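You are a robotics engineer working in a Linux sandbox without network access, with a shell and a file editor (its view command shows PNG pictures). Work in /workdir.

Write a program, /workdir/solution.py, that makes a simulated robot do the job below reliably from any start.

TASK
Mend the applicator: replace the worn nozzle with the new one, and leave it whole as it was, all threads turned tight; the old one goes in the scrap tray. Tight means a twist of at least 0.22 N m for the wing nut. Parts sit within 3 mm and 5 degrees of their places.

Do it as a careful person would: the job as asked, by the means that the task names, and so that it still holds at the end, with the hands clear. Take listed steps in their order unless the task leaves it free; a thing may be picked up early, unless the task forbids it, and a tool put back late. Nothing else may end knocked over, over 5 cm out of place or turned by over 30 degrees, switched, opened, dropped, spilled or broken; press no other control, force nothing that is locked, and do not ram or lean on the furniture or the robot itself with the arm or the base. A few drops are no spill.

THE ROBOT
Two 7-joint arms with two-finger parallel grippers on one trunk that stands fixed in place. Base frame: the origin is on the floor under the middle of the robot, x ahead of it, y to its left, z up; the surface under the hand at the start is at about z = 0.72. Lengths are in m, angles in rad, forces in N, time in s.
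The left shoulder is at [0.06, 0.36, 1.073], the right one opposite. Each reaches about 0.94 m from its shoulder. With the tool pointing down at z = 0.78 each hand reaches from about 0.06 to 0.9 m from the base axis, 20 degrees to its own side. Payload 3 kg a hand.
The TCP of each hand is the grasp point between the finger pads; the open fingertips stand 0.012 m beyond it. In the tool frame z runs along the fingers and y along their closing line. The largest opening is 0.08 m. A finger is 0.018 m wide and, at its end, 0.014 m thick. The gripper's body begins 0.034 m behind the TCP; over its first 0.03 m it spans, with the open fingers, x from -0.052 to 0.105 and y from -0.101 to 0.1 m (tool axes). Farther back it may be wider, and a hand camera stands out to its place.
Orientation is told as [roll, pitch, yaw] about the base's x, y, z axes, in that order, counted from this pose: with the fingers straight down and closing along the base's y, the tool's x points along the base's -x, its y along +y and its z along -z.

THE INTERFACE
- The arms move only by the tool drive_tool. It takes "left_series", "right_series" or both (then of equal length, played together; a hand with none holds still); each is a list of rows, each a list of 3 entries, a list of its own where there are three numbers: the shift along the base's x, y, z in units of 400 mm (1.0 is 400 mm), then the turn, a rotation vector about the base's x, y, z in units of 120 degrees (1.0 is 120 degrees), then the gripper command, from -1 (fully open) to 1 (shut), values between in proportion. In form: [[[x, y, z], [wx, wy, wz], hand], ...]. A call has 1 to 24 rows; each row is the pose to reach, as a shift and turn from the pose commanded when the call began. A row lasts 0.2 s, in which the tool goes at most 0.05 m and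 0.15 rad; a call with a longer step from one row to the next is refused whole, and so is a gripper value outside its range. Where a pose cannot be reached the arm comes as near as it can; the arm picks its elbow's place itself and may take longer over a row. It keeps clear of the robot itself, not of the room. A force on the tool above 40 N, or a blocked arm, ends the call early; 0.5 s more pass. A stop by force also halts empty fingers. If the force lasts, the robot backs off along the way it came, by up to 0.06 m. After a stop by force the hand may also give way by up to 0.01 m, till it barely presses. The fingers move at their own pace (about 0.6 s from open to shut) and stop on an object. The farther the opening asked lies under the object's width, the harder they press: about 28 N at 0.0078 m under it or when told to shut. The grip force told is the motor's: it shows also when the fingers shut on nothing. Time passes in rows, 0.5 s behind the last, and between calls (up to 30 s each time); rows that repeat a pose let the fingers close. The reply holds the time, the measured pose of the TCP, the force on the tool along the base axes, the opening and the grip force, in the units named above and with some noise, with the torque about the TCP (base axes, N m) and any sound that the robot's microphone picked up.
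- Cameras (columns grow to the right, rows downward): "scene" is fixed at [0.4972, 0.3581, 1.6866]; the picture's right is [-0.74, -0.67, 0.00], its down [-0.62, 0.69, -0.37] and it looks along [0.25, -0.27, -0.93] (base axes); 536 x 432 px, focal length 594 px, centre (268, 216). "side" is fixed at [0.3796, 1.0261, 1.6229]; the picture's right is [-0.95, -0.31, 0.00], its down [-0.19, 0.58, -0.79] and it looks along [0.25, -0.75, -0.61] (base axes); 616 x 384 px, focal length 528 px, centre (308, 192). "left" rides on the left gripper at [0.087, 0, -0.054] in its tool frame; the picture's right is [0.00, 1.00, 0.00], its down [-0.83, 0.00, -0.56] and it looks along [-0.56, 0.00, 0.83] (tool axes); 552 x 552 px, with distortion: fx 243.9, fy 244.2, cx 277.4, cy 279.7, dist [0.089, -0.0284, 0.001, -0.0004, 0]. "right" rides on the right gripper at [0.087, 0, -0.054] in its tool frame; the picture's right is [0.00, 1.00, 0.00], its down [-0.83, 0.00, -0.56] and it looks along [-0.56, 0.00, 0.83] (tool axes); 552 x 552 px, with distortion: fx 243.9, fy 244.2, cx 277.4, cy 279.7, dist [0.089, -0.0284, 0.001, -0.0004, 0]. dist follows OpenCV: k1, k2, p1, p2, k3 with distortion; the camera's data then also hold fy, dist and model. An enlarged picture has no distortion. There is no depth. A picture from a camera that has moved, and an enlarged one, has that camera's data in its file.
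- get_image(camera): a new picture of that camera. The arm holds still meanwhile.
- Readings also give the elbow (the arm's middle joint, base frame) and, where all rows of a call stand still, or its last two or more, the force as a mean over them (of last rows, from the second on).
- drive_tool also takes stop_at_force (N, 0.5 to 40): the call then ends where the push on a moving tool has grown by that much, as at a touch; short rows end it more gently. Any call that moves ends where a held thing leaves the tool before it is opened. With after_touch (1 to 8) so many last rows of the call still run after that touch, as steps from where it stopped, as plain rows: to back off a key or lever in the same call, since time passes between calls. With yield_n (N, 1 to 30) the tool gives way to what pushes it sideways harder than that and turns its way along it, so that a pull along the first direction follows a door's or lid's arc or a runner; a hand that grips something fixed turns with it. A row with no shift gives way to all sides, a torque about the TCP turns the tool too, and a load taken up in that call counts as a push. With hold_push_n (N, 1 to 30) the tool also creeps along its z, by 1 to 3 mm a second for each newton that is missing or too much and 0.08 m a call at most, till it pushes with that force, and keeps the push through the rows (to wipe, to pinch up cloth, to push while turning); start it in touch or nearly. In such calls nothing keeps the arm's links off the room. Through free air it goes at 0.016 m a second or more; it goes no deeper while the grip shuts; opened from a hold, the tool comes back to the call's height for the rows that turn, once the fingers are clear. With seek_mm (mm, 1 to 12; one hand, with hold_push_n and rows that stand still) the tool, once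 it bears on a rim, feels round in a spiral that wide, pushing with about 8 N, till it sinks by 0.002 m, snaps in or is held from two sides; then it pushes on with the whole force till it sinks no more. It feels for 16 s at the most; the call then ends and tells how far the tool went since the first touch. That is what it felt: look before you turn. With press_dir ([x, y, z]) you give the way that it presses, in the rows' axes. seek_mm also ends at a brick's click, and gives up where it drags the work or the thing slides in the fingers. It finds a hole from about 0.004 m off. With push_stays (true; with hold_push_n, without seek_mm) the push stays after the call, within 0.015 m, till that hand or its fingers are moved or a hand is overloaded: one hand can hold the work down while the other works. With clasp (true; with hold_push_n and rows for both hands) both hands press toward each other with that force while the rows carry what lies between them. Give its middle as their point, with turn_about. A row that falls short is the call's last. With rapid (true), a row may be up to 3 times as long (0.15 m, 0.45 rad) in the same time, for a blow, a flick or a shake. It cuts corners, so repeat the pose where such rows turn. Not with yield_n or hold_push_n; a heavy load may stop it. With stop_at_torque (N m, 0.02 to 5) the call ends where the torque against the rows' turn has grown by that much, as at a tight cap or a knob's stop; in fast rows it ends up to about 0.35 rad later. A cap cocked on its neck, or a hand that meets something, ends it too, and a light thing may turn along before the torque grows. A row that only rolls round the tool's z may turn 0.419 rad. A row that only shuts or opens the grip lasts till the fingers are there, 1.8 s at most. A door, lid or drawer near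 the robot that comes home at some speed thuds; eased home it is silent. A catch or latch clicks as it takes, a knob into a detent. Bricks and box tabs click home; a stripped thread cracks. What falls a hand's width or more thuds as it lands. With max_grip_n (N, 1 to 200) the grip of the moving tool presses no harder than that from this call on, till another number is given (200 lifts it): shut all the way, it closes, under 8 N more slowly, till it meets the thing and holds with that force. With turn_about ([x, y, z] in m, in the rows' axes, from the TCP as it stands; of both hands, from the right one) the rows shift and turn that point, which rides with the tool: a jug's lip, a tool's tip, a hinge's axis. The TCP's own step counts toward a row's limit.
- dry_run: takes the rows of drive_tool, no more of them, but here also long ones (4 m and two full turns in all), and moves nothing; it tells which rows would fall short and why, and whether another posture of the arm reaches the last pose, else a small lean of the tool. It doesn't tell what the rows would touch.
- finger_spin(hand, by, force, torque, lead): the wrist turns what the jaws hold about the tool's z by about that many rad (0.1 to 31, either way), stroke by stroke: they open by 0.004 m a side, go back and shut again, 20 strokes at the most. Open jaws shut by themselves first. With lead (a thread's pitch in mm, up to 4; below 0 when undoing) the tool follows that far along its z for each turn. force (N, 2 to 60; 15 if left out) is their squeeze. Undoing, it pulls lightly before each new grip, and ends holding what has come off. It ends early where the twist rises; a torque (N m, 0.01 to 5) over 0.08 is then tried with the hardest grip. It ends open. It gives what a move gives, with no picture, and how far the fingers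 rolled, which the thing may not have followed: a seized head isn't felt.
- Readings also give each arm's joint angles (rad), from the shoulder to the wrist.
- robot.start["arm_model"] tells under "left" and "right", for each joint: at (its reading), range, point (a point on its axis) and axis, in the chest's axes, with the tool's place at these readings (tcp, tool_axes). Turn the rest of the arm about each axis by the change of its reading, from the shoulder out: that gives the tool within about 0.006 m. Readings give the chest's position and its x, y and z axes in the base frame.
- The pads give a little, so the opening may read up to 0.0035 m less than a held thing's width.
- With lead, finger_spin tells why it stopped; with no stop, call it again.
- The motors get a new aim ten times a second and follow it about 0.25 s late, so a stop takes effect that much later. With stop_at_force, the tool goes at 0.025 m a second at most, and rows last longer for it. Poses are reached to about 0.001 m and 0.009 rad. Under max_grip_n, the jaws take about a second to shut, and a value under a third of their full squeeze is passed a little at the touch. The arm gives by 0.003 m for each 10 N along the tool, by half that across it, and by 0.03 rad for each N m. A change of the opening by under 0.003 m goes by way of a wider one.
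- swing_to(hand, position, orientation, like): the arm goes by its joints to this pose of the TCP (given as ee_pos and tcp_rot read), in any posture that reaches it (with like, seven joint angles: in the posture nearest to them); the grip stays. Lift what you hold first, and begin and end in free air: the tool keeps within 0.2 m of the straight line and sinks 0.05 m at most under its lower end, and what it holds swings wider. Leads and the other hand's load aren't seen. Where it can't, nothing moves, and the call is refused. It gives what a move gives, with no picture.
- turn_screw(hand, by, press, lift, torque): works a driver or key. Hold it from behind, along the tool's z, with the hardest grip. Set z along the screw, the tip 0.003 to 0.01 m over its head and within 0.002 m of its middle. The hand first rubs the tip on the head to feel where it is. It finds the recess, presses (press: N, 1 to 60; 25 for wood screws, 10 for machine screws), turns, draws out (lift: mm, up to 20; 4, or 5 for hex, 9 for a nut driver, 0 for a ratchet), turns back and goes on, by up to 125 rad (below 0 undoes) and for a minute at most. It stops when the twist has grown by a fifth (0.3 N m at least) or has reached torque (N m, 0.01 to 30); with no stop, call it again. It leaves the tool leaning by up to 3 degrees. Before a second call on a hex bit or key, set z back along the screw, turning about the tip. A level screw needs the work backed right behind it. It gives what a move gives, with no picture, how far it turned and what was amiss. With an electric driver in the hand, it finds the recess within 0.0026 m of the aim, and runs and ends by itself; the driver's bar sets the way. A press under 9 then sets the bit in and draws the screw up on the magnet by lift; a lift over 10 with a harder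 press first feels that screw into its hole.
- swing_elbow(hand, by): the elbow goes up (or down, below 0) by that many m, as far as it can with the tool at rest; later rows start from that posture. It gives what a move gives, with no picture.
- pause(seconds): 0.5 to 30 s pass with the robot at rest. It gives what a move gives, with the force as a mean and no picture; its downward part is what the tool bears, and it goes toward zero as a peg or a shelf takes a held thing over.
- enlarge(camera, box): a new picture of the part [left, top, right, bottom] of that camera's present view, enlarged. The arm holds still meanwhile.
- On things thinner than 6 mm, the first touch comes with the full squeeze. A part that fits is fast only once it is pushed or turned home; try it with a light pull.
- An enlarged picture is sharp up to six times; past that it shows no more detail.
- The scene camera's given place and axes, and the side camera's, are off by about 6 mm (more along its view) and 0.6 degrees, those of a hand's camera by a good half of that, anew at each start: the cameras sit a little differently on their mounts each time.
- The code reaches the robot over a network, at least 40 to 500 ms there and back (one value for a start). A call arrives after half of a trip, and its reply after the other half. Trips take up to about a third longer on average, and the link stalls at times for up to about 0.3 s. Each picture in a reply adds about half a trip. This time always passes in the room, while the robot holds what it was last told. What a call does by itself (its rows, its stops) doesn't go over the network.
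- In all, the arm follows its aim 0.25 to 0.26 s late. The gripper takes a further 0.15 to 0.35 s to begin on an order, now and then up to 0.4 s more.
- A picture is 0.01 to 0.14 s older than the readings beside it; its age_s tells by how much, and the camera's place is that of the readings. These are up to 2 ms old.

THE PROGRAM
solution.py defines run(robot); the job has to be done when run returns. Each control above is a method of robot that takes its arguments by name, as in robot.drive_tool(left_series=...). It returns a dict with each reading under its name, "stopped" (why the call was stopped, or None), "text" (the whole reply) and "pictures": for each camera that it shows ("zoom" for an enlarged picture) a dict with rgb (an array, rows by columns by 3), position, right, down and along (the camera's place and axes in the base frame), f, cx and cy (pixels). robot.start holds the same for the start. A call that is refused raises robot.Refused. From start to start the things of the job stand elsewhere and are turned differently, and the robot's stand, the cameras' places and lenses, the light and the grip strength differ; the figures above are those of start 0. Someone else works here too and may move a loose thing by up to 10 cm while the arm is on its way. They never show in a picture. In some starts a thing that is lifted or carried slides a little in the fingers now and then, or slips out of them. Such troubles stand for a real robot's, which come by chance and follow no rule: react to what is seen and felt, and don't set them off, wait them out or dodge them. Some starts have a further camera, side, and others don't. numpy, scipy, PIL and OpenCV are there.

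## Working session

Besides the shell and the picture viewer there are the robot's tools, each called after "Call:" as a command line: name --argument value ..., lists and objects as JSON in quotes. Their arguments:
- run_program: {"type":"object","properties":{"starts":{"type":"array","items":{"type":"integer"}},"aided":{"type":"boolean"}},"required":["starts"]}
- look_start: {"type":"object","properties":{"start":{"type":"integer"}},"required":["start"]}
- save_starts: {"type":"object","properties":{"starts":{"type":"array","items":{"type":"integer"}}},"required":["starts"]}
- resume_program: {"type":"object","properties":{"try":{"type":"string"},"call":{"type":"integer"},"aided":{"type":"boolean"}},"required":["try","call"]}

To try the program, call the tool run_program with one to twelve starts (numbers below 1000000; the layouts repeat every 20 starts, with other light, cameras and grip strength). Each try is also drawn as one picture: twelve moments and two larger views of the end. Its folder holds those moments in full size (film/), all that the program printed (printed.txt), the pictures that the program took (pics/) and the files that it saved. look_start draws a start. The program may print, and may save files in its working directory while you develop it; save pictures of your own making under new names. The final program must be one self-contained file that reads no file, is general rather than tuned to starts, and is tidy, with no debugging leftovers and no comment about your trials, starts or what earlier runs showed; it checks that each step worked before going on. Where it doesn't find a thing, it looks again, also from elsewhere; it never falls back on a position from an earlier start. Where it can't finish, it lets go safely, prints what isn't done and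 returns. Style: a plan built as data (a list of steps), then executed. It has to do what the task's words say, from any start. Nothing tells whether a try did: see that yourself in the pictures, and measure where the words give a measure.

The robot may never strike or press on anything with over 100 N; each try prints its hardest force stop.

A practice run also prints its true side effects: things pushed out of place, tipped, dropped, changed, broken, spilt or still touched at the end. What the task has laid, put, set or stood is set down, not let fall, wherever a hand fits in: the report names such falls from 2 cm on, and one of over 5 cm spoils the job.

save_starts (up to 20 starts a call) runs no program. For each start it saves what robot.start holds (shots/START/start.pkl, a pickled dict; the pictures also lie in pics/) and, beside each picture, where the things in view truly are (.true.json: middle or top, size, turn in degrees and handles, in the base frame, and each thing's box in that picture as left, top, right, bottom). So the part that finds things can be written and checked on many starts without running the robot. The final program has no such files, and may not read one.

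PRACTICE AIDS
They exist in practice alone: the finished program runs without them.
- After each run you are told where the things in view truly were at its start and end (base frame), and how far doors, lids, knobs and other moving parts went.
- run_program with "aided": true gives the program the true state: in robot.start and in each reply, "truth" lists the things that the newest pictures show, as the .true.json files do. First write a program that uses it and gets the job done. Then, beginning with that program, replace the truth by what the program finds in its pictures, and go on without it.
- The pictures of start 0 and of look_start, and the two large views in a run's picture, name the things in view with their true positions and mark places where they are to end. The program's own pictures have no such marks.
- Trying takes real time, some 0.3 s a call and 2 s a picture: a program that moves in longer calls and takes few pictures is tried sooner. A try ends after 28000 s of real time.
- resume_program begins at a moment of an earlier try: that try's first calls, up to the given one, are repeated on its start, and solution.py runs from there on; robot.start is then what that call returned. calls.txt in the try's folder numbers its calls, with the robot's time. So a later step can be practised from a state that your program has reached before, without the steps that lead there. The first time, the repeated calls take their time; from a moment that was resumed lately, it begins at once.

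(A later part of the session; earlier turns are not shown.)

```bash
cd /workdir && cat src/e_job.py
```

```text
# ---------------------------------------------------------------- looking

SURE = 0.75         # least agreement of outline and colour for a part to count as seen


class Watcher:
    """What the left hand knows of the bench, how it gets about and how it looks for things."""

    def __init__(self, robot):
        self.robot = robot
        self.arm = Arm(robot, 'left')
        self.mount = inv(self.arm.at.frame) @ camera_frame(robot.start['pictures']['left'])
        self.correction = np.eye(4)
        self.wood = self.applicator = self.bench = None
        self.parts = {}
        self.held = self.grip = None    # the part in the hand, and the hand's pose in its frame
        self.width = 0.0                # the opening at which it was gripped
        self.firm = False               # whether its pose in the hand is well known
        self.bumps = []                 # hand poses that met something unforeseen or were out of reach

    # What is where.

    @property
    def level(self):
        return self.applicator[2, 3] - PLATE_SEAT

    def solids(self, without=None):
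        """The applicator and the parts that lie about, as (shape, frame) pairs."""
        return [(BODY + STUDS, self.applicator)] + [
            (part.kind.shape, part.frame) for part in self.parts.values()
            if part.frame is not None and not part.lost and part not in (without, self.held)]

    def obstacles(self, without=None):
        """The solids, with the tray open at the top."""
        return [(TRAY_WALLS if shape is TRAY else shape, frame) for shape, frame in self.solids(without)]

    def in_the_way(self, part):
        """Whatever may hide a part."""
        held = [] if self.held in (None, part) else [(self.held.kind.shape, self.held.frame)]
        return self.obstacles(without=part) + held

    def review_hold(self):
        """Bring the held part's pose up to date. Returns what has gone wrong with it, if anything."""
        part, opening = self.held, self.arm.at.opening
        if not part:
            return None
        part.frame = self.arm.at.frame @ inv(self.grip)
        if self.arm.emptied or opening < (0.63 * self.width if self.firm else 0.003):
            self.held, part.lost = None, True
            return f'the {part.name} slipped out of the fingers'
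        if self.firm and opening < self.width - 0.003:
            part.frame = shifted(part.frame, -0.02 * UP)
            self.grip, self.firm = inv(part.frame) @ self.arm.at.frame, False
            return f'the {part.name} has slid far down in the fingers'
        return None

    def check_hold(self):
        if mishap := self.review_hold():
            raise Trouble(mishap)

    # Getting about.

    def room_under(self, aims, pad):
        """For each aim, how far the hand and its load could sink before they meet something."""
        points = hand_points(self.arm.at.opening if self.held else max(aim.opening for aim in aims))
        if self.held:
            points = np.vstack([points, carry(inv(self.grip), self.held.kind.points)])
        frames = np.array([aim.frame for aim in aims])
        return self.bench.room(self.bench.padded(self.obstacles(), pad), frames, points, self.arm.wrists(frames))

    def travel(self, goal):
        """Go to an aim, just high enough to clear everything; where the map shows no room, by feel."""
        start = self.arm.aim
        change = np.subtract(goal, start)
        count = int(max(np.linalg.norm(change[:2]) / 0.035, np.abs(change[3:6]).sum() / 0.13)) + 1
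        line = [self.arm.within_reach(Aim(*(start + change * share))) for share in np.arange(1, count) / count]
        line = [start, *line, goal]
        if np.linalg.norm(change[:2]) > 0.006 or np.abs(change[3:6]).sum() > 0.1:
            margin = 0.012 if not self.held else 0.018 if self.firm else 0.035
            need = np.array([aim.z for aim in line]) + np.maximum(margin - self.room_under(line, 0.02), 0)
            need = ndimage.maximum_filter1d(need, 3)
            need = np.minimum(np.maximum.accumulate(need), np.maximum.accumulate(need[::-1])[::-1])
            line = [aim.but(z=z) for aim, z in zip(line, need)]
            line.insert(1, line[0])
        lack = max(0.002 - self.room_under([goal], 0.005)[0], 0)
        line[-1] = goal.but(z=max(line[-1].z, goal.z + lack))
        try:
            for leg in (line, [goal.raised(lack)]) if self.held else (line + [goal.raised(lack)],):
                self.arm.move(*leg, step=0.018 if self.held else 0.045, hold=1)
                self.check_hold()
        except Trouble:
            if self.arm.stopped and not self.arm.emptied:
                self.bumps.append(goal.frame)
            raise
        if lack:
            self.descend(goal)

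    def descend(self, goal):
        """Lower the hand to an aim, feeling for anything in its way."""
        touched = self.arm.move(goal, step=0.005, stop_at_force=5)
        self.check_hold()
        if touched and self.arm.at.z > goal.z + 0.003:
            self.bumps.append(goal.frame)
            raise Trouble('the hand met something on its way down')

    # Seeing.

    def look(self):
        picture = self.robot.get_image(camera='left')['pictures']['left']
        if self.wood is None:
            self.wood = bench_colour(picture)
        view = View(picture, self.mount, self.correction, self.arm.at.opening, self.wood)
        if self.applicator is not None:
            self.mark_steel(view)
        return view

    def mark_steel(self, view):
        plate = self.parts['clamp plate']
        view.steel = view.draw(BODY + STUDS, self.applicator, grow=2)
        if not plate.lost and plate.frame[2, 3] > self.applicator[2, 3] - 0.01:
            view.steel &= ~view.draw(PLATE, plate.frame)

    def views_round(self, xy, height):
        """Pictures of a place from four sides, from this height above the bench or as low as there is room."""
        arm, views = self.arm, []
        yaws = arm.bearing(xy) + np.array([-2.8, -1.35, 0.1, 1.55])
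        for yaw in yaws if arm.aim.yaw < yaws.mean() else yaws[::-1]:
            x, y = xy - 0.3 * (height - 0.07) * np.array([np.cos(yaw), np.sin(yaw)])
            aim = arm.within_reach(Aim(x, y, self.level + height, yaw, opening=0.0 if self.held else 0.08))
            self.travel(arm.within_reach(aim.raised(max(0.018 - self.room_under([aim], 0.02)[0], 0))))
            views.append(self.look())
        return views

    def confirm(self, part, views, axes=LEVEL):
        """Whether the part shows about where it is thought to be; if so, its pose is renewed."""
        frame = fit(part.kind, part.frame, views, axes)
        seen = agreement(part.kind, frame, views, self.in_the_way(part)) > SURE
        if seen:
            part.frame = frame
        return seen

    def sightings(self, part, views, centres, fallen):
        """(agreement, pose) pairs for a part near these centres, best first; none where its twin is."""
        kind = part.kind
        twins = [kind.centre(frame) for shape, frame in self.solids(without=part) if shape is kind.shape]
        return [(score, frame) for score, frame in locate(kind, views, self.in_the_way(part), self.level, centres, fallen)
                if all(np.linalg.norm(kind.centre(frame) - twin) > 0.015 for twin in twins)]

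    def likely_places(self, part, views):
        """Where these views show a part's colour in what should be empty space."""
        floor = self.level
        if part.frame is not None:
            ground = np.where(self.bench.ground > self.level + 0.03, self.bench.ground, self.level)
            floor = self.bench.lookup(self.bench.painted(ground, self.obstacles(without=part)), SPACE)
        return list(clumps(part.kind, views, self.in_the_way(part), SPACE[..., 2] > floor))

    def examine(self, part):
        """Whether a part shows from close by about where it is thought to be, however it lies there."""
        kind, before = part.kind, part.frame
        part.lost = False
        centre = kind.centre(before)
        views = self.views_round(centre[:2], carry(before, kind.corners)[:, 2].max() - self.level + 0.05)
        found = self.sightings(part, views, [centre], kind is not SCRAP_TRAY)
        if found and found[0][0] > SURE:
            part.frame = kind.like(found[0][1], before)
        else:
            part.lost = True
        return not part.lost

    def search(self, part):
        """Find a part: first round the place where it was, then all over the bench."""
        kind, before = part.kind, part.frame
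        x, y = self.applicator[:2, 3]
        places = [(x - 0.08, y - 0.17), (x - 0.08, y + 0.12), (x + 0.05, y - 0.28), (x + 0.06, y)]
        if before is not None:
            places.insert(0, kind.centre(before)[:2])
        views, tried = [], []
        for place in places:
            self.rise(0.19)
            part.frame, part.lost = before, True
            views += self.views_round(np.array(place), 0.19)
            for score, frame in self.sightings(part, views, self.likely_places(part, views), kind is not SCRAP_TRAY):
                if score > 0.4 and all(np.linalg.norm(kind.centre(frame) - other) > 0.02 for other in tried):
                    tried.append(kind.centre(frame))
                    part.frame = frame if before is None else kind.like(frame, before)
                    if self.examine(part):
                        return
                    self.rise(0.19)
        part.frame = before
        raise Trouble(f'the {part.name} is nowhere to be seen')

    def rise(self, height):
        """Go straight up, if the hand is not that high above the bench."""
        aim = self.arm.aim
        if aim.z < self.level + height - 0.02:
            self.arm.move(self.arm.within_reach(aim.but(z=self.level + height)), step=0.018 if self.held else 0.04)
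            self.check_hold()


# ---------------------------------------------------------------- fetching and putting

HOVER = 0.055       # the hand looks at a part from this far above its grip
CRAMPED = 7.0       # the cost from which the map shows no room for the hand
HOPELESS = 20.0


class Worker(Watcher):
    """Chooses grips and places, and moves parts with them. Places are (pose, extra cost) pairs."""

    def __init__(self, robot):
        super().__init__(robot)
        self.reserved = []      # (shape, frame) pairs: room that is kept free for the plate

    # Choosing.

    def cost_function(self, part):
        """A function that tells how bad hand poses at a part are, for lack of room or of reach."""
        obstacles = self.obstacles(without=part)
        maps = [(self.bench.padded(obstacles, pad), weight) for pad, weight in ((0.0, 8), (0.005, 2), (0.015, 0.8))]

        def cost(frames, opening, rough=False):
            strain = self.arm.strain(frames)
            total = np.where(strain < 10, strain, 100)
            able = frames[strain < 10]
            points, wrists = hand_points(opening)[::7 if rough else 1], self.arm.wrists(able)
            for heights, weight in maps[:1] if rough else maps:
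                room = self.bench.room(heights, able, points, wrists)
                total[strain < 10] += weight * np.interp(room, [-0.05, -0.004, 0.002], [2, 1, 0])
            for bump in self.bumps:
                total += 5 * ((np.abs(frames - bump)[:, :3, :3] < 0.35).all((1, 2))
                              & (np.abs(frames - bump)[:, :2, 3] < 0.02).all(1))
            return total
        return cost

    def best_move(self, part, grips, places, held=False):
        """The (cost, grip, pose) that serves best for gripping a part and taking it to one of the places."""
        cost = self.cost_function(part)
        frames, extra = np.array([frame for frame, _ in places]), np.array([extra for _, extra in places])
        here = [0.0 if held else grip.extra + cost((part.frame @ grip.frame)[None], grip.opening)[0] for grip in grips]
        best = (np.inf, None, None)
        for first, grip in sorted(zip(here, grips), key=lambda pair: pair[0]):
            if first + extra.min() >= best[0]:
                break
            rough = first + extra + cost(frames @ grip.frame, grip.opening, rough=True)
            few = np.argsort(rough)[:300]
            few = few[rough[few] < best[0]]
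            if len(few):
                totals = first + extra[few] + cost(frames[few] @ grip.frame, grip.opening)
                if totals.min() < best[0]:
                    best = (totals.min(), grip, frames[few[totals.argmin()]])
        return best

    def choose_place(self, places):
        """The best of the places for the held part."""
        grip = Grip(self.grip, self.width, min(self.arm.at.opening + 0.017, 0.08), 0.0)
        return self.best_move(self.held, [grip], places, held=True)[2]

    def free_places(self, part, tilt=0.0, spacing=2):
        """Bare spots where a part can be put out of the way, leaning by tilt."""
        bench, kind = self.bench, part.kind
        solids = self.solids(without=part) + ([] if kind is CLAMP_PLATE else self.reserved)
        room = bench.CELL * ndimage.distance_transform_edt(bench.painted(bench.ground, solids) < bench.level + 0.005)
        to_edge = bench.CELL * ndimage.distance_transform_edt(~bench.off)
        spots = bench.spots[::spacing, ::spacing].reshape(-1, 2)
        frames = np.array([shifted(np.eye(4), (*xy, bench.level)) for xy in spots[bench.lookup(room, spots) > 0.03]])
        frames = frames[self.arm.spare_reach(frames) > 0.012]
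        frames = np.concatenate([frames @ pose(yaw=yaw) for yaw in np.arange(-PI, PI, PI / 4)])
        lying = kind.resting(tilted(part.frame, tilt), np.zeros(2), 0.0)
        lying = pose(yaw=-np.arctan2(*(tilt_axis(lying) if tilt else lying[:3, 0])[1::-1])) @ lying
        corners = carry(lying, kind.corners)
        outline = surface_points(*zip(corners.min(0)[:2], corners.max(0)[:2]), 0, 0.02)
        placed = outline @ frames[:, :3, :3].transpose(0, 2, 1) + frames[:, None, :3, 3]
        spots = frames[:, :2, 3]
        extra = (np.interp(bench.lookup(room, placed).min(1), [0.005, 0.02, 0.045], [20, 2, 0])
                 + np.interp(bench.lookup(to_edge, placed).min(1), [0.015, 0.035, 0.07], [20, 2, 0])
                 + 5 * np.linalg.norm(spots - part.frame[:2, 3], axis=1))
        for other in self.parts.values():
            if other is not part and other.kind in (SCRAP_TRAY, NEW_NOZZLE):
                extra += np.interp(np.linalg.norm(spots - other.frame[:2, 3], axis=1), [0.06, 0.13], [2, 0])
        return [(frames[i] @ lying, extra[i]) for i in np.argsort(extra)[:1500]]

    def righting_costs(self, part, frames):
        """How bad it would be to grip a part in each of these like poses so that it can be stood up."""
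        cost, kind, frame = self.cost_function(part), part.kind, frames[0]
        x, y, _ = tilt_axis(frame)
        at = np.append(kind.centre(frame)[:2], max(kind.centre(frame)[2], self.level + 0.018))
        hands = [pose(at, np.arctan2(-x, y), 0.8), pose(at, np.arctan2(x, -y), -0.5)]
        return np.min([cost(frames @ inv(frame) @ hand, 0.06) for hand in hands], axis=0)

    def better_places(self, part):
        """Places in the open for a part that lies or is held badly; the more upright, the better."""
        kind, places = part.kind, []
        for share in (0.0, 0.5, 1.0):
            places += [(frame, extra + share) for frame, extra in self.free_places(part, share * kind.rights_from, 4)]
        for rest in kind.rests[1:]:
            if rest < lean(part.frame) + 0.4:
                frames, extra = zip(*self.free_places(part, rest, 4))
                places += zip(frames, extra + self.righting_costs(part, np.array(frames)) + 4 + 1.5 * rest)
        return places

    # Doing.

    def take(self, part, places, unseen=False):
        """Get a part into a firm grip in which it can go to one of the places, rearranging it first if need be."""
        for _ in range(10):
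            if self.held and self.firm:
                return
            if self.held:
                self.set_down(self.choose_place(self.better_places(part)))
            else:
                self.reach_for(part, places, unseen and not part.lost)
                unseen = False
        raise Trouble(f'the {part.name} cannot be got into a firm grip')

    def choose_grip(self, part, places):
        """A grip for a part, and whether it is one of the usual ones that lead straight to the places."""
        usual = (np.inf, None)
        if lean(part.frame) < 0.1:
            usual = self.best_move(part, usual_grips(part.kind), places)
        if usual[0] - min(extra for _, extra in places) < CRAMPED:
            return usual[1], True
        makeshift = self.best_move(part, makeshift_grips(part.kind, part.frame), self.better_places(part))
        if min(usual[0], makeshift[0]) > HOPELESS + 10:
            part.lost = True
            raise Trouble(f'the {part.name} lies where the hand cannot get at it')
        return (usual[1], True) if usual[0] < makeshift[0] + 3 else (makeshift[1], False)

    def reach_for(self, part, places, unseen):
        """Go to a part and look. If it is as expected, grip and lift it; if not, find it again."""
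        if part.lost:
            self.search(part)
        planned = part.frame
        grip, usual = self.choose_grip(part, places)
        self.travel(self.arm.aim_for(planned @ grip.frame, grip.opening).raised(HOVER))
        if not unseen:
            part.lost = not self.confirm(part, [self.look()])
        if part.lost or apart(planned, part.frame) > 0.006:
            return
        if part.kind.period < PI and usual:
            part.frame = shifted(planned, part.frame[:3, 3] - planned[:3, 3])
        goal = self.arm.aim_for(part.frame @ grip.frame, grip.opening)
        self.arm.move(goal.raised(HOVER))
        part.lost = True
        self.descend(goal)
        self.arm.set_opening(0.0)
        width = self.arm.at.opening
        if abs(width - grip.width) > 0.005 if usual else width < 0.004:
            self.bumps += [] if usual else [goal.frame]
            raise Trouble(f'the fingers did not close on the {part.name} as they should')
        part.frame, part.lost = shifted(self.arm.at.frame @ inv(grip.frame), UP * (goal.z - self.arm.at.z)), False
        if usual and not unseen:
            part.frame = seen_in_hand(part.kind, part.frame, self.look(), ALONG_PADS)
        self.hold(part, inv(part.frame) @ self.arm.at.frame, usual)
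        self.lift(0.03)

    def hold(self, part, grip, firm):
        self.held, self.grip, self.width, self.firm = part, grip, self.arm.at.opening, firm
        self.check_hold()

    def lift(self, height):
        """Draw the held part straight up; if it is caught, let it down again."""
        start, part = self.arm.aim, self.held
        caught = self.arm.move(start.raised(height), step=0.005, stop_at_force=12)
        self.check_hold()
        if caught:
            self.arm.lower(start.z)
            self.release()
            part.lost = True
            self.bumps.append(start.frame)
            raise Trouble(f'the {part.name} does not come up')

    def check_grip(self):
        """See whether the held part has slid between the pads, and to where."""
        part = self.held
        if self.firm and part.kind.slips:
            view = self.look()
            part.frame = seen_in_hand(part.kind, view.hand @ inv(self.grip), view, part.kind.slips)
            self.grip = inv(part.frame) @ view.hand

    def aim_to_put(self, frame):
        return self.arm.aim_for(frame @ self.grip, 0.0)

    def release(self):
        self.held = None
        self.arm.set_opening(min(self.arm.at.opening + 0.017, 0.08))

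    def back_off(self):
        self.arm.move(self.arm.aim.raised(HOVER), step=0.02, hold=1)

    def set_down(self, place):
        """Put the held part down at this pose, let go and look at it."""
        part, slack = self.held, 0.012 if self.firm else 0.022
        self.travel(self.aim_to_put(place).raised(slack + 0.013))
        self.check_grip()
        goal = self.aim_to_put(place)
        self.arm.move(goal.raised(slack + 0.004))
        touched = self.arm.lower(goal.z - slack)
        self.check_hold()
        if not touched or self.arm.at.z > goal.z + slack + 0.001:
            self.bumps.append(goal.frame)
            raise Trouble(f'the {part.name} found no footing where it was to stand')
        self.release()
        part.frame = part.kind.settled(part.frame, part.kind.bottom(place))
        self.back_off()
        if not (self.firm and self.confirm(part, [self.look()])) and not self.examine(part):
            self.search(part)

    def push_home(self, seat, entry, slack):
        """Lower the held part on to its seat, which it enters this much higher, and let go."""
        part = self.held
        for _ in range(3):
            self.travel(self.aim_to_put(seat).raised(entry + 0.010))
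            self.check_grip()
            goal = self.aim_to_put(seat)
            self.arm.move(goal.raised(entry + 0.005), hold=1)
            self.arm.lower(goal.z - 0.004)
            self.check_hold()
            if part.frame[2, 3] > seat[2, 3] + slack:
                self.arm.move(self.arm.aim, hold=2, hold_push_n=6, seek_mm=5, press_dir=[0, 0, -1])
                self.check_hold()
            if abs(part.frame[2, 3] - seat[2, 3]) < slack and apart(part.frame, seat) < 0.006:
                self.release()
                return
            self.lift(goal.z + entry + 0.010 - self.arm.aim.z)
        self.firm = False
        raise Trouble(f'the {part.name} does not go into its place')
```

```bash
cd /workdir && cat src/f_steps.py
```

```text
# ---------------------------------------------------------------- the job

STUD_SIDE = {'left nut': -1, 'right nut': 1}
HUB_WIDTH, NUT_OPENING = 0.017, 0.034
TIGHT = 0.22            # N m, as the task asks
TIGHTEN_TO = 0.65


class Job(Worker):
    """The steps of the plan. Each can be called again after a Trouble."""

    def __init__(self, robot):
        super().__init__(robot)
        self.parts = {name: Part(name, kind) for name, kind in [
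            ('clamp plate', CLAMP_PLATE), ('worn nozzle', WORN_NOZZLE), ('new nozzle', NEW_NOZZLE),
            ('left nut', WING_NUT), ('right nut', WING_NUT), ('scrap tray', SCRAP_TRAY)]}
        self.seats = {}                             # where the applicator's parts belong
        self.undone = dict.fromkeys(STUD_SIDE, 0.0)  # radians by which each nut stands above its seat
        self.thread = dict.fromkeys(STUD_SIDE, 0.0)  # radians from each nut's seat to its thread's end
        self.on_stud = set(STUD_SIDE)

    # Getting ready.

    def clear_right_arm(self):
        arm = Arm(self.robot, 'right')
        arm.move(Aim(*(arm.shoulder + (0.29, -0.14, -0.02))))

    def picture_from(self, *aims):
        self.arm.move(*aims, hold=2)
        return self.look()

    def find_plate(self):
        """Pictures from high above the bench, and the clamp plate's pose in them."""
        views, plain = [], replace(CLAMP_PLATE, creases=())
        height = BENCH_ABOUT + PLATE_SEAT
        for x in (0.58, 0.68, 0.48):
            views += [self.picture_from(Aim(x, y, BENCH_ABOUT + 0.29)) for y in (0.32, 0.12, -0.08)]
            centres = clumps(plain, views, (), between(SPACE[..., 2] - height, -0.009, 0.021))
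            for score, plate in locate(plain, views, (), height, centres, False):
                if score > 0.48:
                    return views, pose(plate[:3, 3], wrap(heading(plate) + PI / 2, PI) - PI / 2)
        raise Trouble('the applicator is nowhere to be seen')

    def survey(self):
        """Calibrate the camera on the applicator, feel its height, find the parts and map the bench."""
        views, plate = self.find_plate()
        x, y, z = plate[:3, 3]
        high, near = Aim(x, y, z + 0.20), Aim(x, y, z + 0.095)
        views += [self.picture_from(high.but(x=x - 0.04, y=y - 0.2, yaw=-PI / 2)),
                  self.picture_from(high.but(y=y + 0.05, yaw=-PI / 2))]
        close = [self.picture_from(near.but(yaw=yaw)) for yaw in (-PI / 2, -0.5, 0.5, 1.4)]
        x, y = calibrate(views + close, plate)[0][:2, 3]
        tip = z + NOZZLE_SEAT + 0.061 + 0.012
        self.arm.move(Aim(x, y, tip + 0.025, 1.4), Aim(x, y, tip + 0.025, 1.4, opening=0.0))
        if not self.arm.lower(tip - 0.03):
            raise Trouble('the hand did not feel the nozzle where it was seen')
        plate[2, 3] += self.arm.at.z - tip
        self.arm.move(near.but(yaw=1.4, opening=0.0))
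        views += close + [self.picture_from(high.but(yaw=1.4)),
                          self.picture_from(high.but(x=x - 0.04, y=y - 0.2, yaw=1.2))]
        for _ in range(2):
            self.applicator, self.correction = calibrate(views, plate)
            plate = self.applicator
            for view in views:
                view.correct(self.correction)
        self.note_seats()
        self.parts['clamp plate'].frame = plate
        self.parts['worn nozzle'].frame = self.seats['nozzle']
        for view in views:
            self.mark_steel(view)
        for name in STUD_SIDE:
            self.parts[name].frame = self.seats[name]
            self.see_wings(self.parts[name], close)
        if not self.confirm(self.parts['clamp plate'], close):
            raise Trouble('what was taken for the applicator does not look like it')
        self.map_bench(views)

    def map_bench(self, views):
        loose = [self.parts['new nozzle'], self.parts['scrap tray']]
        for part in loose:
            part.frame = None
            found = self.sightings(part, views, self.likely_places(part, views), False)
            part.frame = found[0][1] if found and found[0][0] > SURE else None
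        self.bench = Bench(views, self.level, self.solids())
        for part in loose:
            if part.frame is None:
                self.search(part)
                self.bench = Bench(views, self.level, self.solids())

    def note_seats(self):
        self.seats = {'clamp plate': self.applicator, 'nozzle': shifted(self.applicator, UP * NOZZLE_SEAT)}
        for name, side in STUD_SIDE.items():
            self.seats[name] = self.applicator @ pose((side * STUD_SPAN, 0, NUT_SEAT))

    def see_wings(self, nut, views):
        """Find which way the wings of a nut on its stud point."""
        frames = [pose(nut.frame[:3, 3], yaw) for yaw in np.arange(0, PI, PI / 24)]
        nut.frame = max(frames, key=lambda frame: agreement(WING_NUT, frame, views))

    # The nuts.

    def find_nut(self, name):
        """The nut of this name. If it has been lost, look for it and note whether it is on its stud."""
        nut, seat = self.parts[name], self.seats[name]
        if nut.lost:
            self.search(nut)
            if (apart(nut.frame, seat) < 0.004 and lean(nut.frame) < 0.25
                    and 0 < nut.frame[2, 3] - seat[2, 3] + 0.004 < STUD_TOP - NUT_SEAT + 0.003):
                self.on_stud.add(name)
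            else:
                self.on_stud.discard(name)
        return nut

    def stroke_ends(self, nut):
        """The hand's yaws between which it turns a nut."""
        high = self.arm.bearing(self.seats[nut.name][:3, 3]) + 1.7
        return high - PI, high

    def nut_aim(self, nut, yaw):
        x, y, z = self.seats[nut.name][:3, 3]
        return Aim(x, y, z + self.undone[nut.name] * THREAD_LEAD + WING_NUT.grip_height, yaw, opening=NUT_OPENING)

    def grip_nut(self, nut, yaw):
        """Take the fingers over the wings to this yaw, and shut them on the hub."""
        arm, goal = self.arm, self.nut_aim(nut, yaw)
        above = goal.raised(0.026)
        if np.linalg.norm(np.subtract(arm.aim[:3], goal[:3])) < 0.008:
            arm.move(arm.aim.but(opening=NUT_OPENING), above.but(yaw=arm.aim.yaw), above, goal.raised(0.012), goal,
                     goal.but(opening=0.0), turn=0.4)
        else:
            self.travel(above)
            self.see_wings(nut, [self.look()])
            goal = goal.but(yaw=yaw + wrap(heading(nut.frame) - yaw, PI))
            arm.move(goal.raised(0.026))
            self.descend(goal)
            arm.set_opening(0.0)
        if abs(arm.at.opening - HUB_WIDTH) > 0.004:
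            nut.lost = True
            raise Trouble(f'the fingers did not close on the hub of the {nut.name}')

    def turn_nut(self, nut, yaw, **how):
        """Turn the gripped nut until the hand has this yaw, following the thread."""
        arm, start = self.arm, self.arm.aim
        stopped = arm.move(start.but(yaw=yaw).raised((yaw - start.yaw) * THREAD_LEAD), **how)
        self.undone[nut.name] += arm.aim.yaw - start.yaw
        nut.frame = pose(self.seats[nut.name][:3, 3] + UP * self.undone[nut.name] * THREAD_LEAD, arm.aim.yaw)
        return stopped

    def feel_stud(self, name):
        """Correct a stud's place by the side force on the hand that grips its nut."""
        self.seats[name][:2, 3] += np.clip(0.4 * (self.arm.GIVE * self.arm.force)[:2], -0.0004, 0.0004)

    def thread_holds(self):
        """Pull lightly on the gripped nut."""
        before = self.arm.at.z
        self.arm.move(self.arm.aim.raised(0.0035), hold=2)
        return self.arm.at.z - before < 0.0014

    def unscrew(self, name):
        """Turn a nut until it lifts off its stud."""
        nut = self.find_nut(name)
        low, high = self.stroke_ends(nut)
        while name in self.on_stud:
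            if self.undone[name] > 24 * PI:
                raise Trouble(f'the {name} does not come off')
            self.grip_nut(nut, low - 0.4 + (heading(nut.frame) - low + 0.4) % PI)
            self.turn_nut(nut, high, turn=0.4)
            self.feel_stud(name)
            if self.thread_holds():
                self.thread[name] = self.undone[name] + PI
                continue
            self.undone[name] = self.thread[name]
            self.on_stud.remove(name)
            self.hold(nut, pose(UP * WING_NUT.grip_height), True)
            if self.arm.move(self.arm.aim.raised(0.014), step=0.003, stop_at_force=7) and self.arm.force[2] < -2:
                self.held = None
                self.on_stud.add(name)
                self.thread[name] += PI
                self.arm.move(self.nut_aim(nut, high).but(opening=0.0))
            self.check_hold()

    def remove_nut(self, name):
        self.unscrew(name)
        self.put_aside(name)

    def put_on_stud(self, name):
        """Stand a nut on its stud and turn it until a pull shows that the thread has caught."""
        nut = self.find_nut(name)
        low, high = self.stroke_ends(nut)
        if name not in self.on_stud:
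            start = self.seats[name][:3, 3] + UP * self.thread[name] * THREAD_LEAD
            places = [(pose(start, high + spin), 0.0) for spin in WING_NUT.spins]
            self.take(nut, places)
            seat = min(places, key=lambda place: abs(self.aim_to_put(place[0]).yaw - high))[0]
            self.push_home(seat, self.applicator[2, 3] + STUD_TOP - start[2], 0.0035)
            self.on_stud.add(name)
        for _ in range(3):
            self.undone[name] = self.thread[name]
            for _ in range(2):
                self.grip_nut(nut, high + 0.4 - (high + 0.4 - heading(nut.frame)) % PI)
                self.arm.move(self.arm.aim.raised(-0.001))
                self.turn_nut(nut, low, turn=0.3)
            self.arm.move(self.arm.aim.raised(0.001))
            if self.thread_holds():
                return
            self.arm.lower(self.arm.aim.z - 0.006)
        self.on_stud.remove(name)
        raise Trouble(f'the thread of the {name} does not catch')

    def threaded_nut(self, name):
        nut = self.find_nut(name)
        if name not in self.on_stud:
            self.put_on_stud(name)
        return nut

    def leave_nut(self):
        self.arm.set_opening(NUT_OPENING)
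        self.back_off()

    def run_down(self, name):
        """Turn a nut nearly down to where it sat, so that the plate stays level."""
        nut = self.threaded_nut(name)
        low, high = self.stroke_ends(nut)
        while self.undone[name] > PI + 0.3:
            self.grip_nut(nut, high + 0.4 - (high + 0.4 - heading(nut.frame)) % PI)
            if self.turn_nut(nut, max(low, self.arm.aim.yaw - self.undone[name] + PI), turn=0.4, stop_at_torque=0.3):
                break
        self.leave_nut()

    def tighten(self, name):
        """Turn a nut till it resists, then in small steps till it bears a steady twist well above tight."""
        arm, nut = self.arm, self.threaded_nut(name)
        low, high = self.stroke_ends(nut)
        while self.undone[name] > -6 * PI:
            self.grip_nut(nut, high + 0.8 - (high + 0.8 - heading(nut.frame)) % PI)
            resists = self.turn_nut(nut, low, turn=0.07, stop_at_torque=0.4)
            while resists and arm.aim.yaw > low - 0.5:
                self.turn_nut(nut, arm.aim.yaw - 0.07, hold=3)
                if arm.twist > TIGHTEN_TO:
                    print(f'the {name} is tight: it bore {arm.twist:.2f} N m ({TIGHT} asked)')
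                    arm.move(arm.aim.but(yaw=arm.aim.yaw + 0.12))
                    self.leave_nut()
                    return
        raise Trouble(f'the {name} does not get tight')

    # The other parts.

    def reserve_room(self):
        """Keep the best bare spot for the plate, with room for the fingers beside it."""
        plate = self.parts['clamp plate']
        place = self.best_move(plate, usual_grips(CLAMP_PLATE), self.free_places(plate))[2]
        self.reserved = [(PLATE + [box((-0.01, 0.01), (-0.05, 0.05), (0, 0.012))], place)]

    def put_aside(self, name):
        part = self.parts[name]
        self.take(part, self.free_places(part))
        self.set_down(self.choose_place(self.free_places(part)))

    def tray_places(self):
        """Poses for a nozzle in the tray, from its middle toward the arm."""
        at = self.parts['scrap tray'].frame[:3, 3] + UP * TRAY_FLOOR
        bearing = self.arm.bearing(at)
        return [(pose(at - off * np.array([np.cos(bearing), np.sin(bearing), 0]), spin), 12 * off)
                for off in (0.0, 0.012, 0.024) for spin in WORN_NOZZLE.spins]

    def in_tray(self, part):
        x, y, z = carry(inv(self.parts['scrap tray'].frame), part.kind.centre(part.frame))
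        return max(abs(x), abs(y)) < 0.052 and z < 0.04

    def scrap_worn_nozzle(self):
        worn, tray = self.parts['worn nozzle'], self.parts['scrap tray']
        self.take(worn, self.tray_places(), unseen=apart(worn.frame, self.applicator) < 0.003)
        for _ in range(4):
            if tray.lost:
                self.search(tray)
            planned = tray.frame
            self.travel(self.aim_to_put(self.choose_place(self.tray_places())).raised(0.045))
            tray.lost = not self.confirm(tray, [self.look()])
            if not tray.lost and apart(planned, tray.frame) < 0.01:
                break
        else:
            raise Trouble('the scrap tray does not stay where it was seen')
        self.set_down(self.choose_place(self.tray_places()))
        if not self.in_tray(worn):
            raise Trouble('the worn nozzle is not in the tray')

    def fit_part(self, name, seat, places, entry):
        """Fetch a part, push it home and see that it sits there."""
        part = self.parts[name]
        self.take(part, places)
        self.push_home(self.choose_place(places), entry, 0.004)
        part.frame = pose(seat[:3, 3], heading(part.frame))
        self.back_off()
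        if not self.confirm(part, [self.look()]) or apart(part.frame, seat) > 0.003:
            part.lost = True
            raise Trouble(f'the {name} does not sit in its place')

    def fit_new_nozzle(self):
        seat = self.seats['nozzle']
        self.fit_part('new nozzle', seat, [(seat @ pose(yaw=spin), 0.0) for spin in NEW_NOZZLE.spins],
                      BODY_TOP - NOZZLE_SEAT)

    def fit_plate(self):
        seat = self.seats['clamp plate']
        self.fit_part('clamp plate', seat, [(seat, 0.0), (seat @ pose(yaw=PI), 3.0)], NOZZLE_SEAT + 0.061)

    def inspect(self):
        """Measure from all sides how the parts sit."""
        views = self.views_round(self.applicator[:2, 3], 0.165)
        for name, seat in [('clamp plate', 'clamp plate'), ('new nozzle', 'nozzle')] + [(n, n) for n in STUD_SIDE]:
            part = self.parts[name]
            if part.kind is WING_NUT:
                self.see_wings(part, views)
            seen = self.confirm(part, views, FREE if part.kind is CLAMP_PLATE else SHIFTS)
            off = np.linalg.norm(part.frame[:3, 3] - self.seats[seat][:3, 3])
            if not seen or off > 0.003 or lean(part.frame) > np.radians(5):
                raise Trouble(f'the {name} is not seen in its place')
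            print(f'the {name} sits {off * 1000:.1f} mm from its place and leans {np.degrees(lean(part.frame)):.1f} deg')

    def look_into_tray(self):
        """See that the worn nozzle is still in the tray; if not, put it there again."""
        worn, tray = self.parts['worn nozzle'], self.parts['scrap tray']
        if not self.held:
            views = self.views_round(tray.frame[:2, 3], 0.15)
            for part in (tray, worn):
                if part.lost or not self.confirm(part, views):
                    self.search(part)
        if self.held or not self.in_tray(worn):
            self.scrap_worn_nozzle()

    # Coming away.

    def recover(self):
        """After a Trouble: get the hand into free air, with whatever it still holds."""
        arm = self.arm
        if mishap := self.review_hold():
            print(mishap)
        if not self.held:
            arm.set_opening(float(np.clip(arm.at.opening + 0.017, NUT_OPENING, 0.08)))
        arm.move(arm.within_reach(arm.aim.raised(0.04)), step=0.005, stop_at_force=15)
        self.check_hold()

    def let_go(self):
        """Put down whatever is held."""
        if self.held:
            try:
                self.set_down(self.choose_place(self.better_places(self.held)))
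            except Trouble:
                if self.held:
                    self.arm.lower(self.level, step=0.004)
                    self.release()

    def withdraw(self):
        x, y, z = self.arm.shoulder + (0.45, -0.05, -0.05)
        self.arm.move(self.arm.within_reach(self.arm.aim.but(z=max(self.arm.aim.z, z - 0.05))), Aim(x, y, z))


class Step(NamedTuple):
    words: str
    action: callable
    args: tuple = ()
    after_drop: tuple = ()      # steps that set things right again if a part is lost in this one


PLATE_ASIDE = Step('put the clamp plate aside', Job.put_aside, ('clamp plate',))
FIT_NOZZLE = Step('fit the new nozzle', Job.fit_new_nozzle)
PLAN = [
    Step('move the right arm out of the way', Job.clear_right_arm),
    Step('survey the bench', Job.survey),
    Step('find room for the clamp plate', Job.reserve_room),
    Step('unscrew the left nut and put it aside', Job.remove_nut, ('left nut',)),
    Step('unscrew the right nut and put it aside', Job.remove_nut, ('right nut',)),
    PLATE_ASIDE,
    Step('put the worn nozzle in the scrap tray', Job.scrap_worn_nozzle),
    FIT_NOZZLE,
    Step('fit the clamp plate', Job.fit_plate, after_drop=(PLATE_ASIDE, FIT_NOZZLE)),
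    Step('start the left nut on its stud', Job.put_on_stud, ('left nut',)),
    Step('run the left nut down', Job.run_down, ('left nut',)),
    Step('start the right nut on its stud', Job.put_on_stud, ('right nut',)),
    Step('run the right nut down', Job.run_down, ('right nut',)),
    Step('tighten the right nut', Job.tighten, ('right nut',)),
    Step('tighten the left nut', Job.tighten, ('left nut',)),
    Step('try the right nut again', Job.tighten, ('right nut',)),
    Step('inspect the applicator', Job.inspect),
    Step('look into the scrap tray', Job.look_into_tray),
]
ATTEMPTS = 7


def carry_out(job, step):
    """Whether the step could be done within a few attempts."""
    for attempt in range(ATTEMPTS):
        try:
            if attempt:
                job.recover()
            if attempt and any(part.lost for part in job.parts.values()):
                if not all(carry_out(job, repair) for repair in step.after_drop):
                    return False
            step.action(job, *step.args)
            return True
        except Trouble as trouble:
            print(f'{step.words}: {trouble}')
    return False


def run(robot):
    job = Job(robot)
    left = list(PLAN)
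    while left and carry_out(job, left[0]):
        print(f'done: {left.pop(0).words}')
    if left:
        carry_out(job, Step('let go', Job.recover))
        carry_out(job, Step('put down what is held', Job.let_go))
        print('NOT DONE: ' + '; '.join(step.words for step in left))
    carry_out(job, Step('withdraw the hand', Job.withdraw))
```

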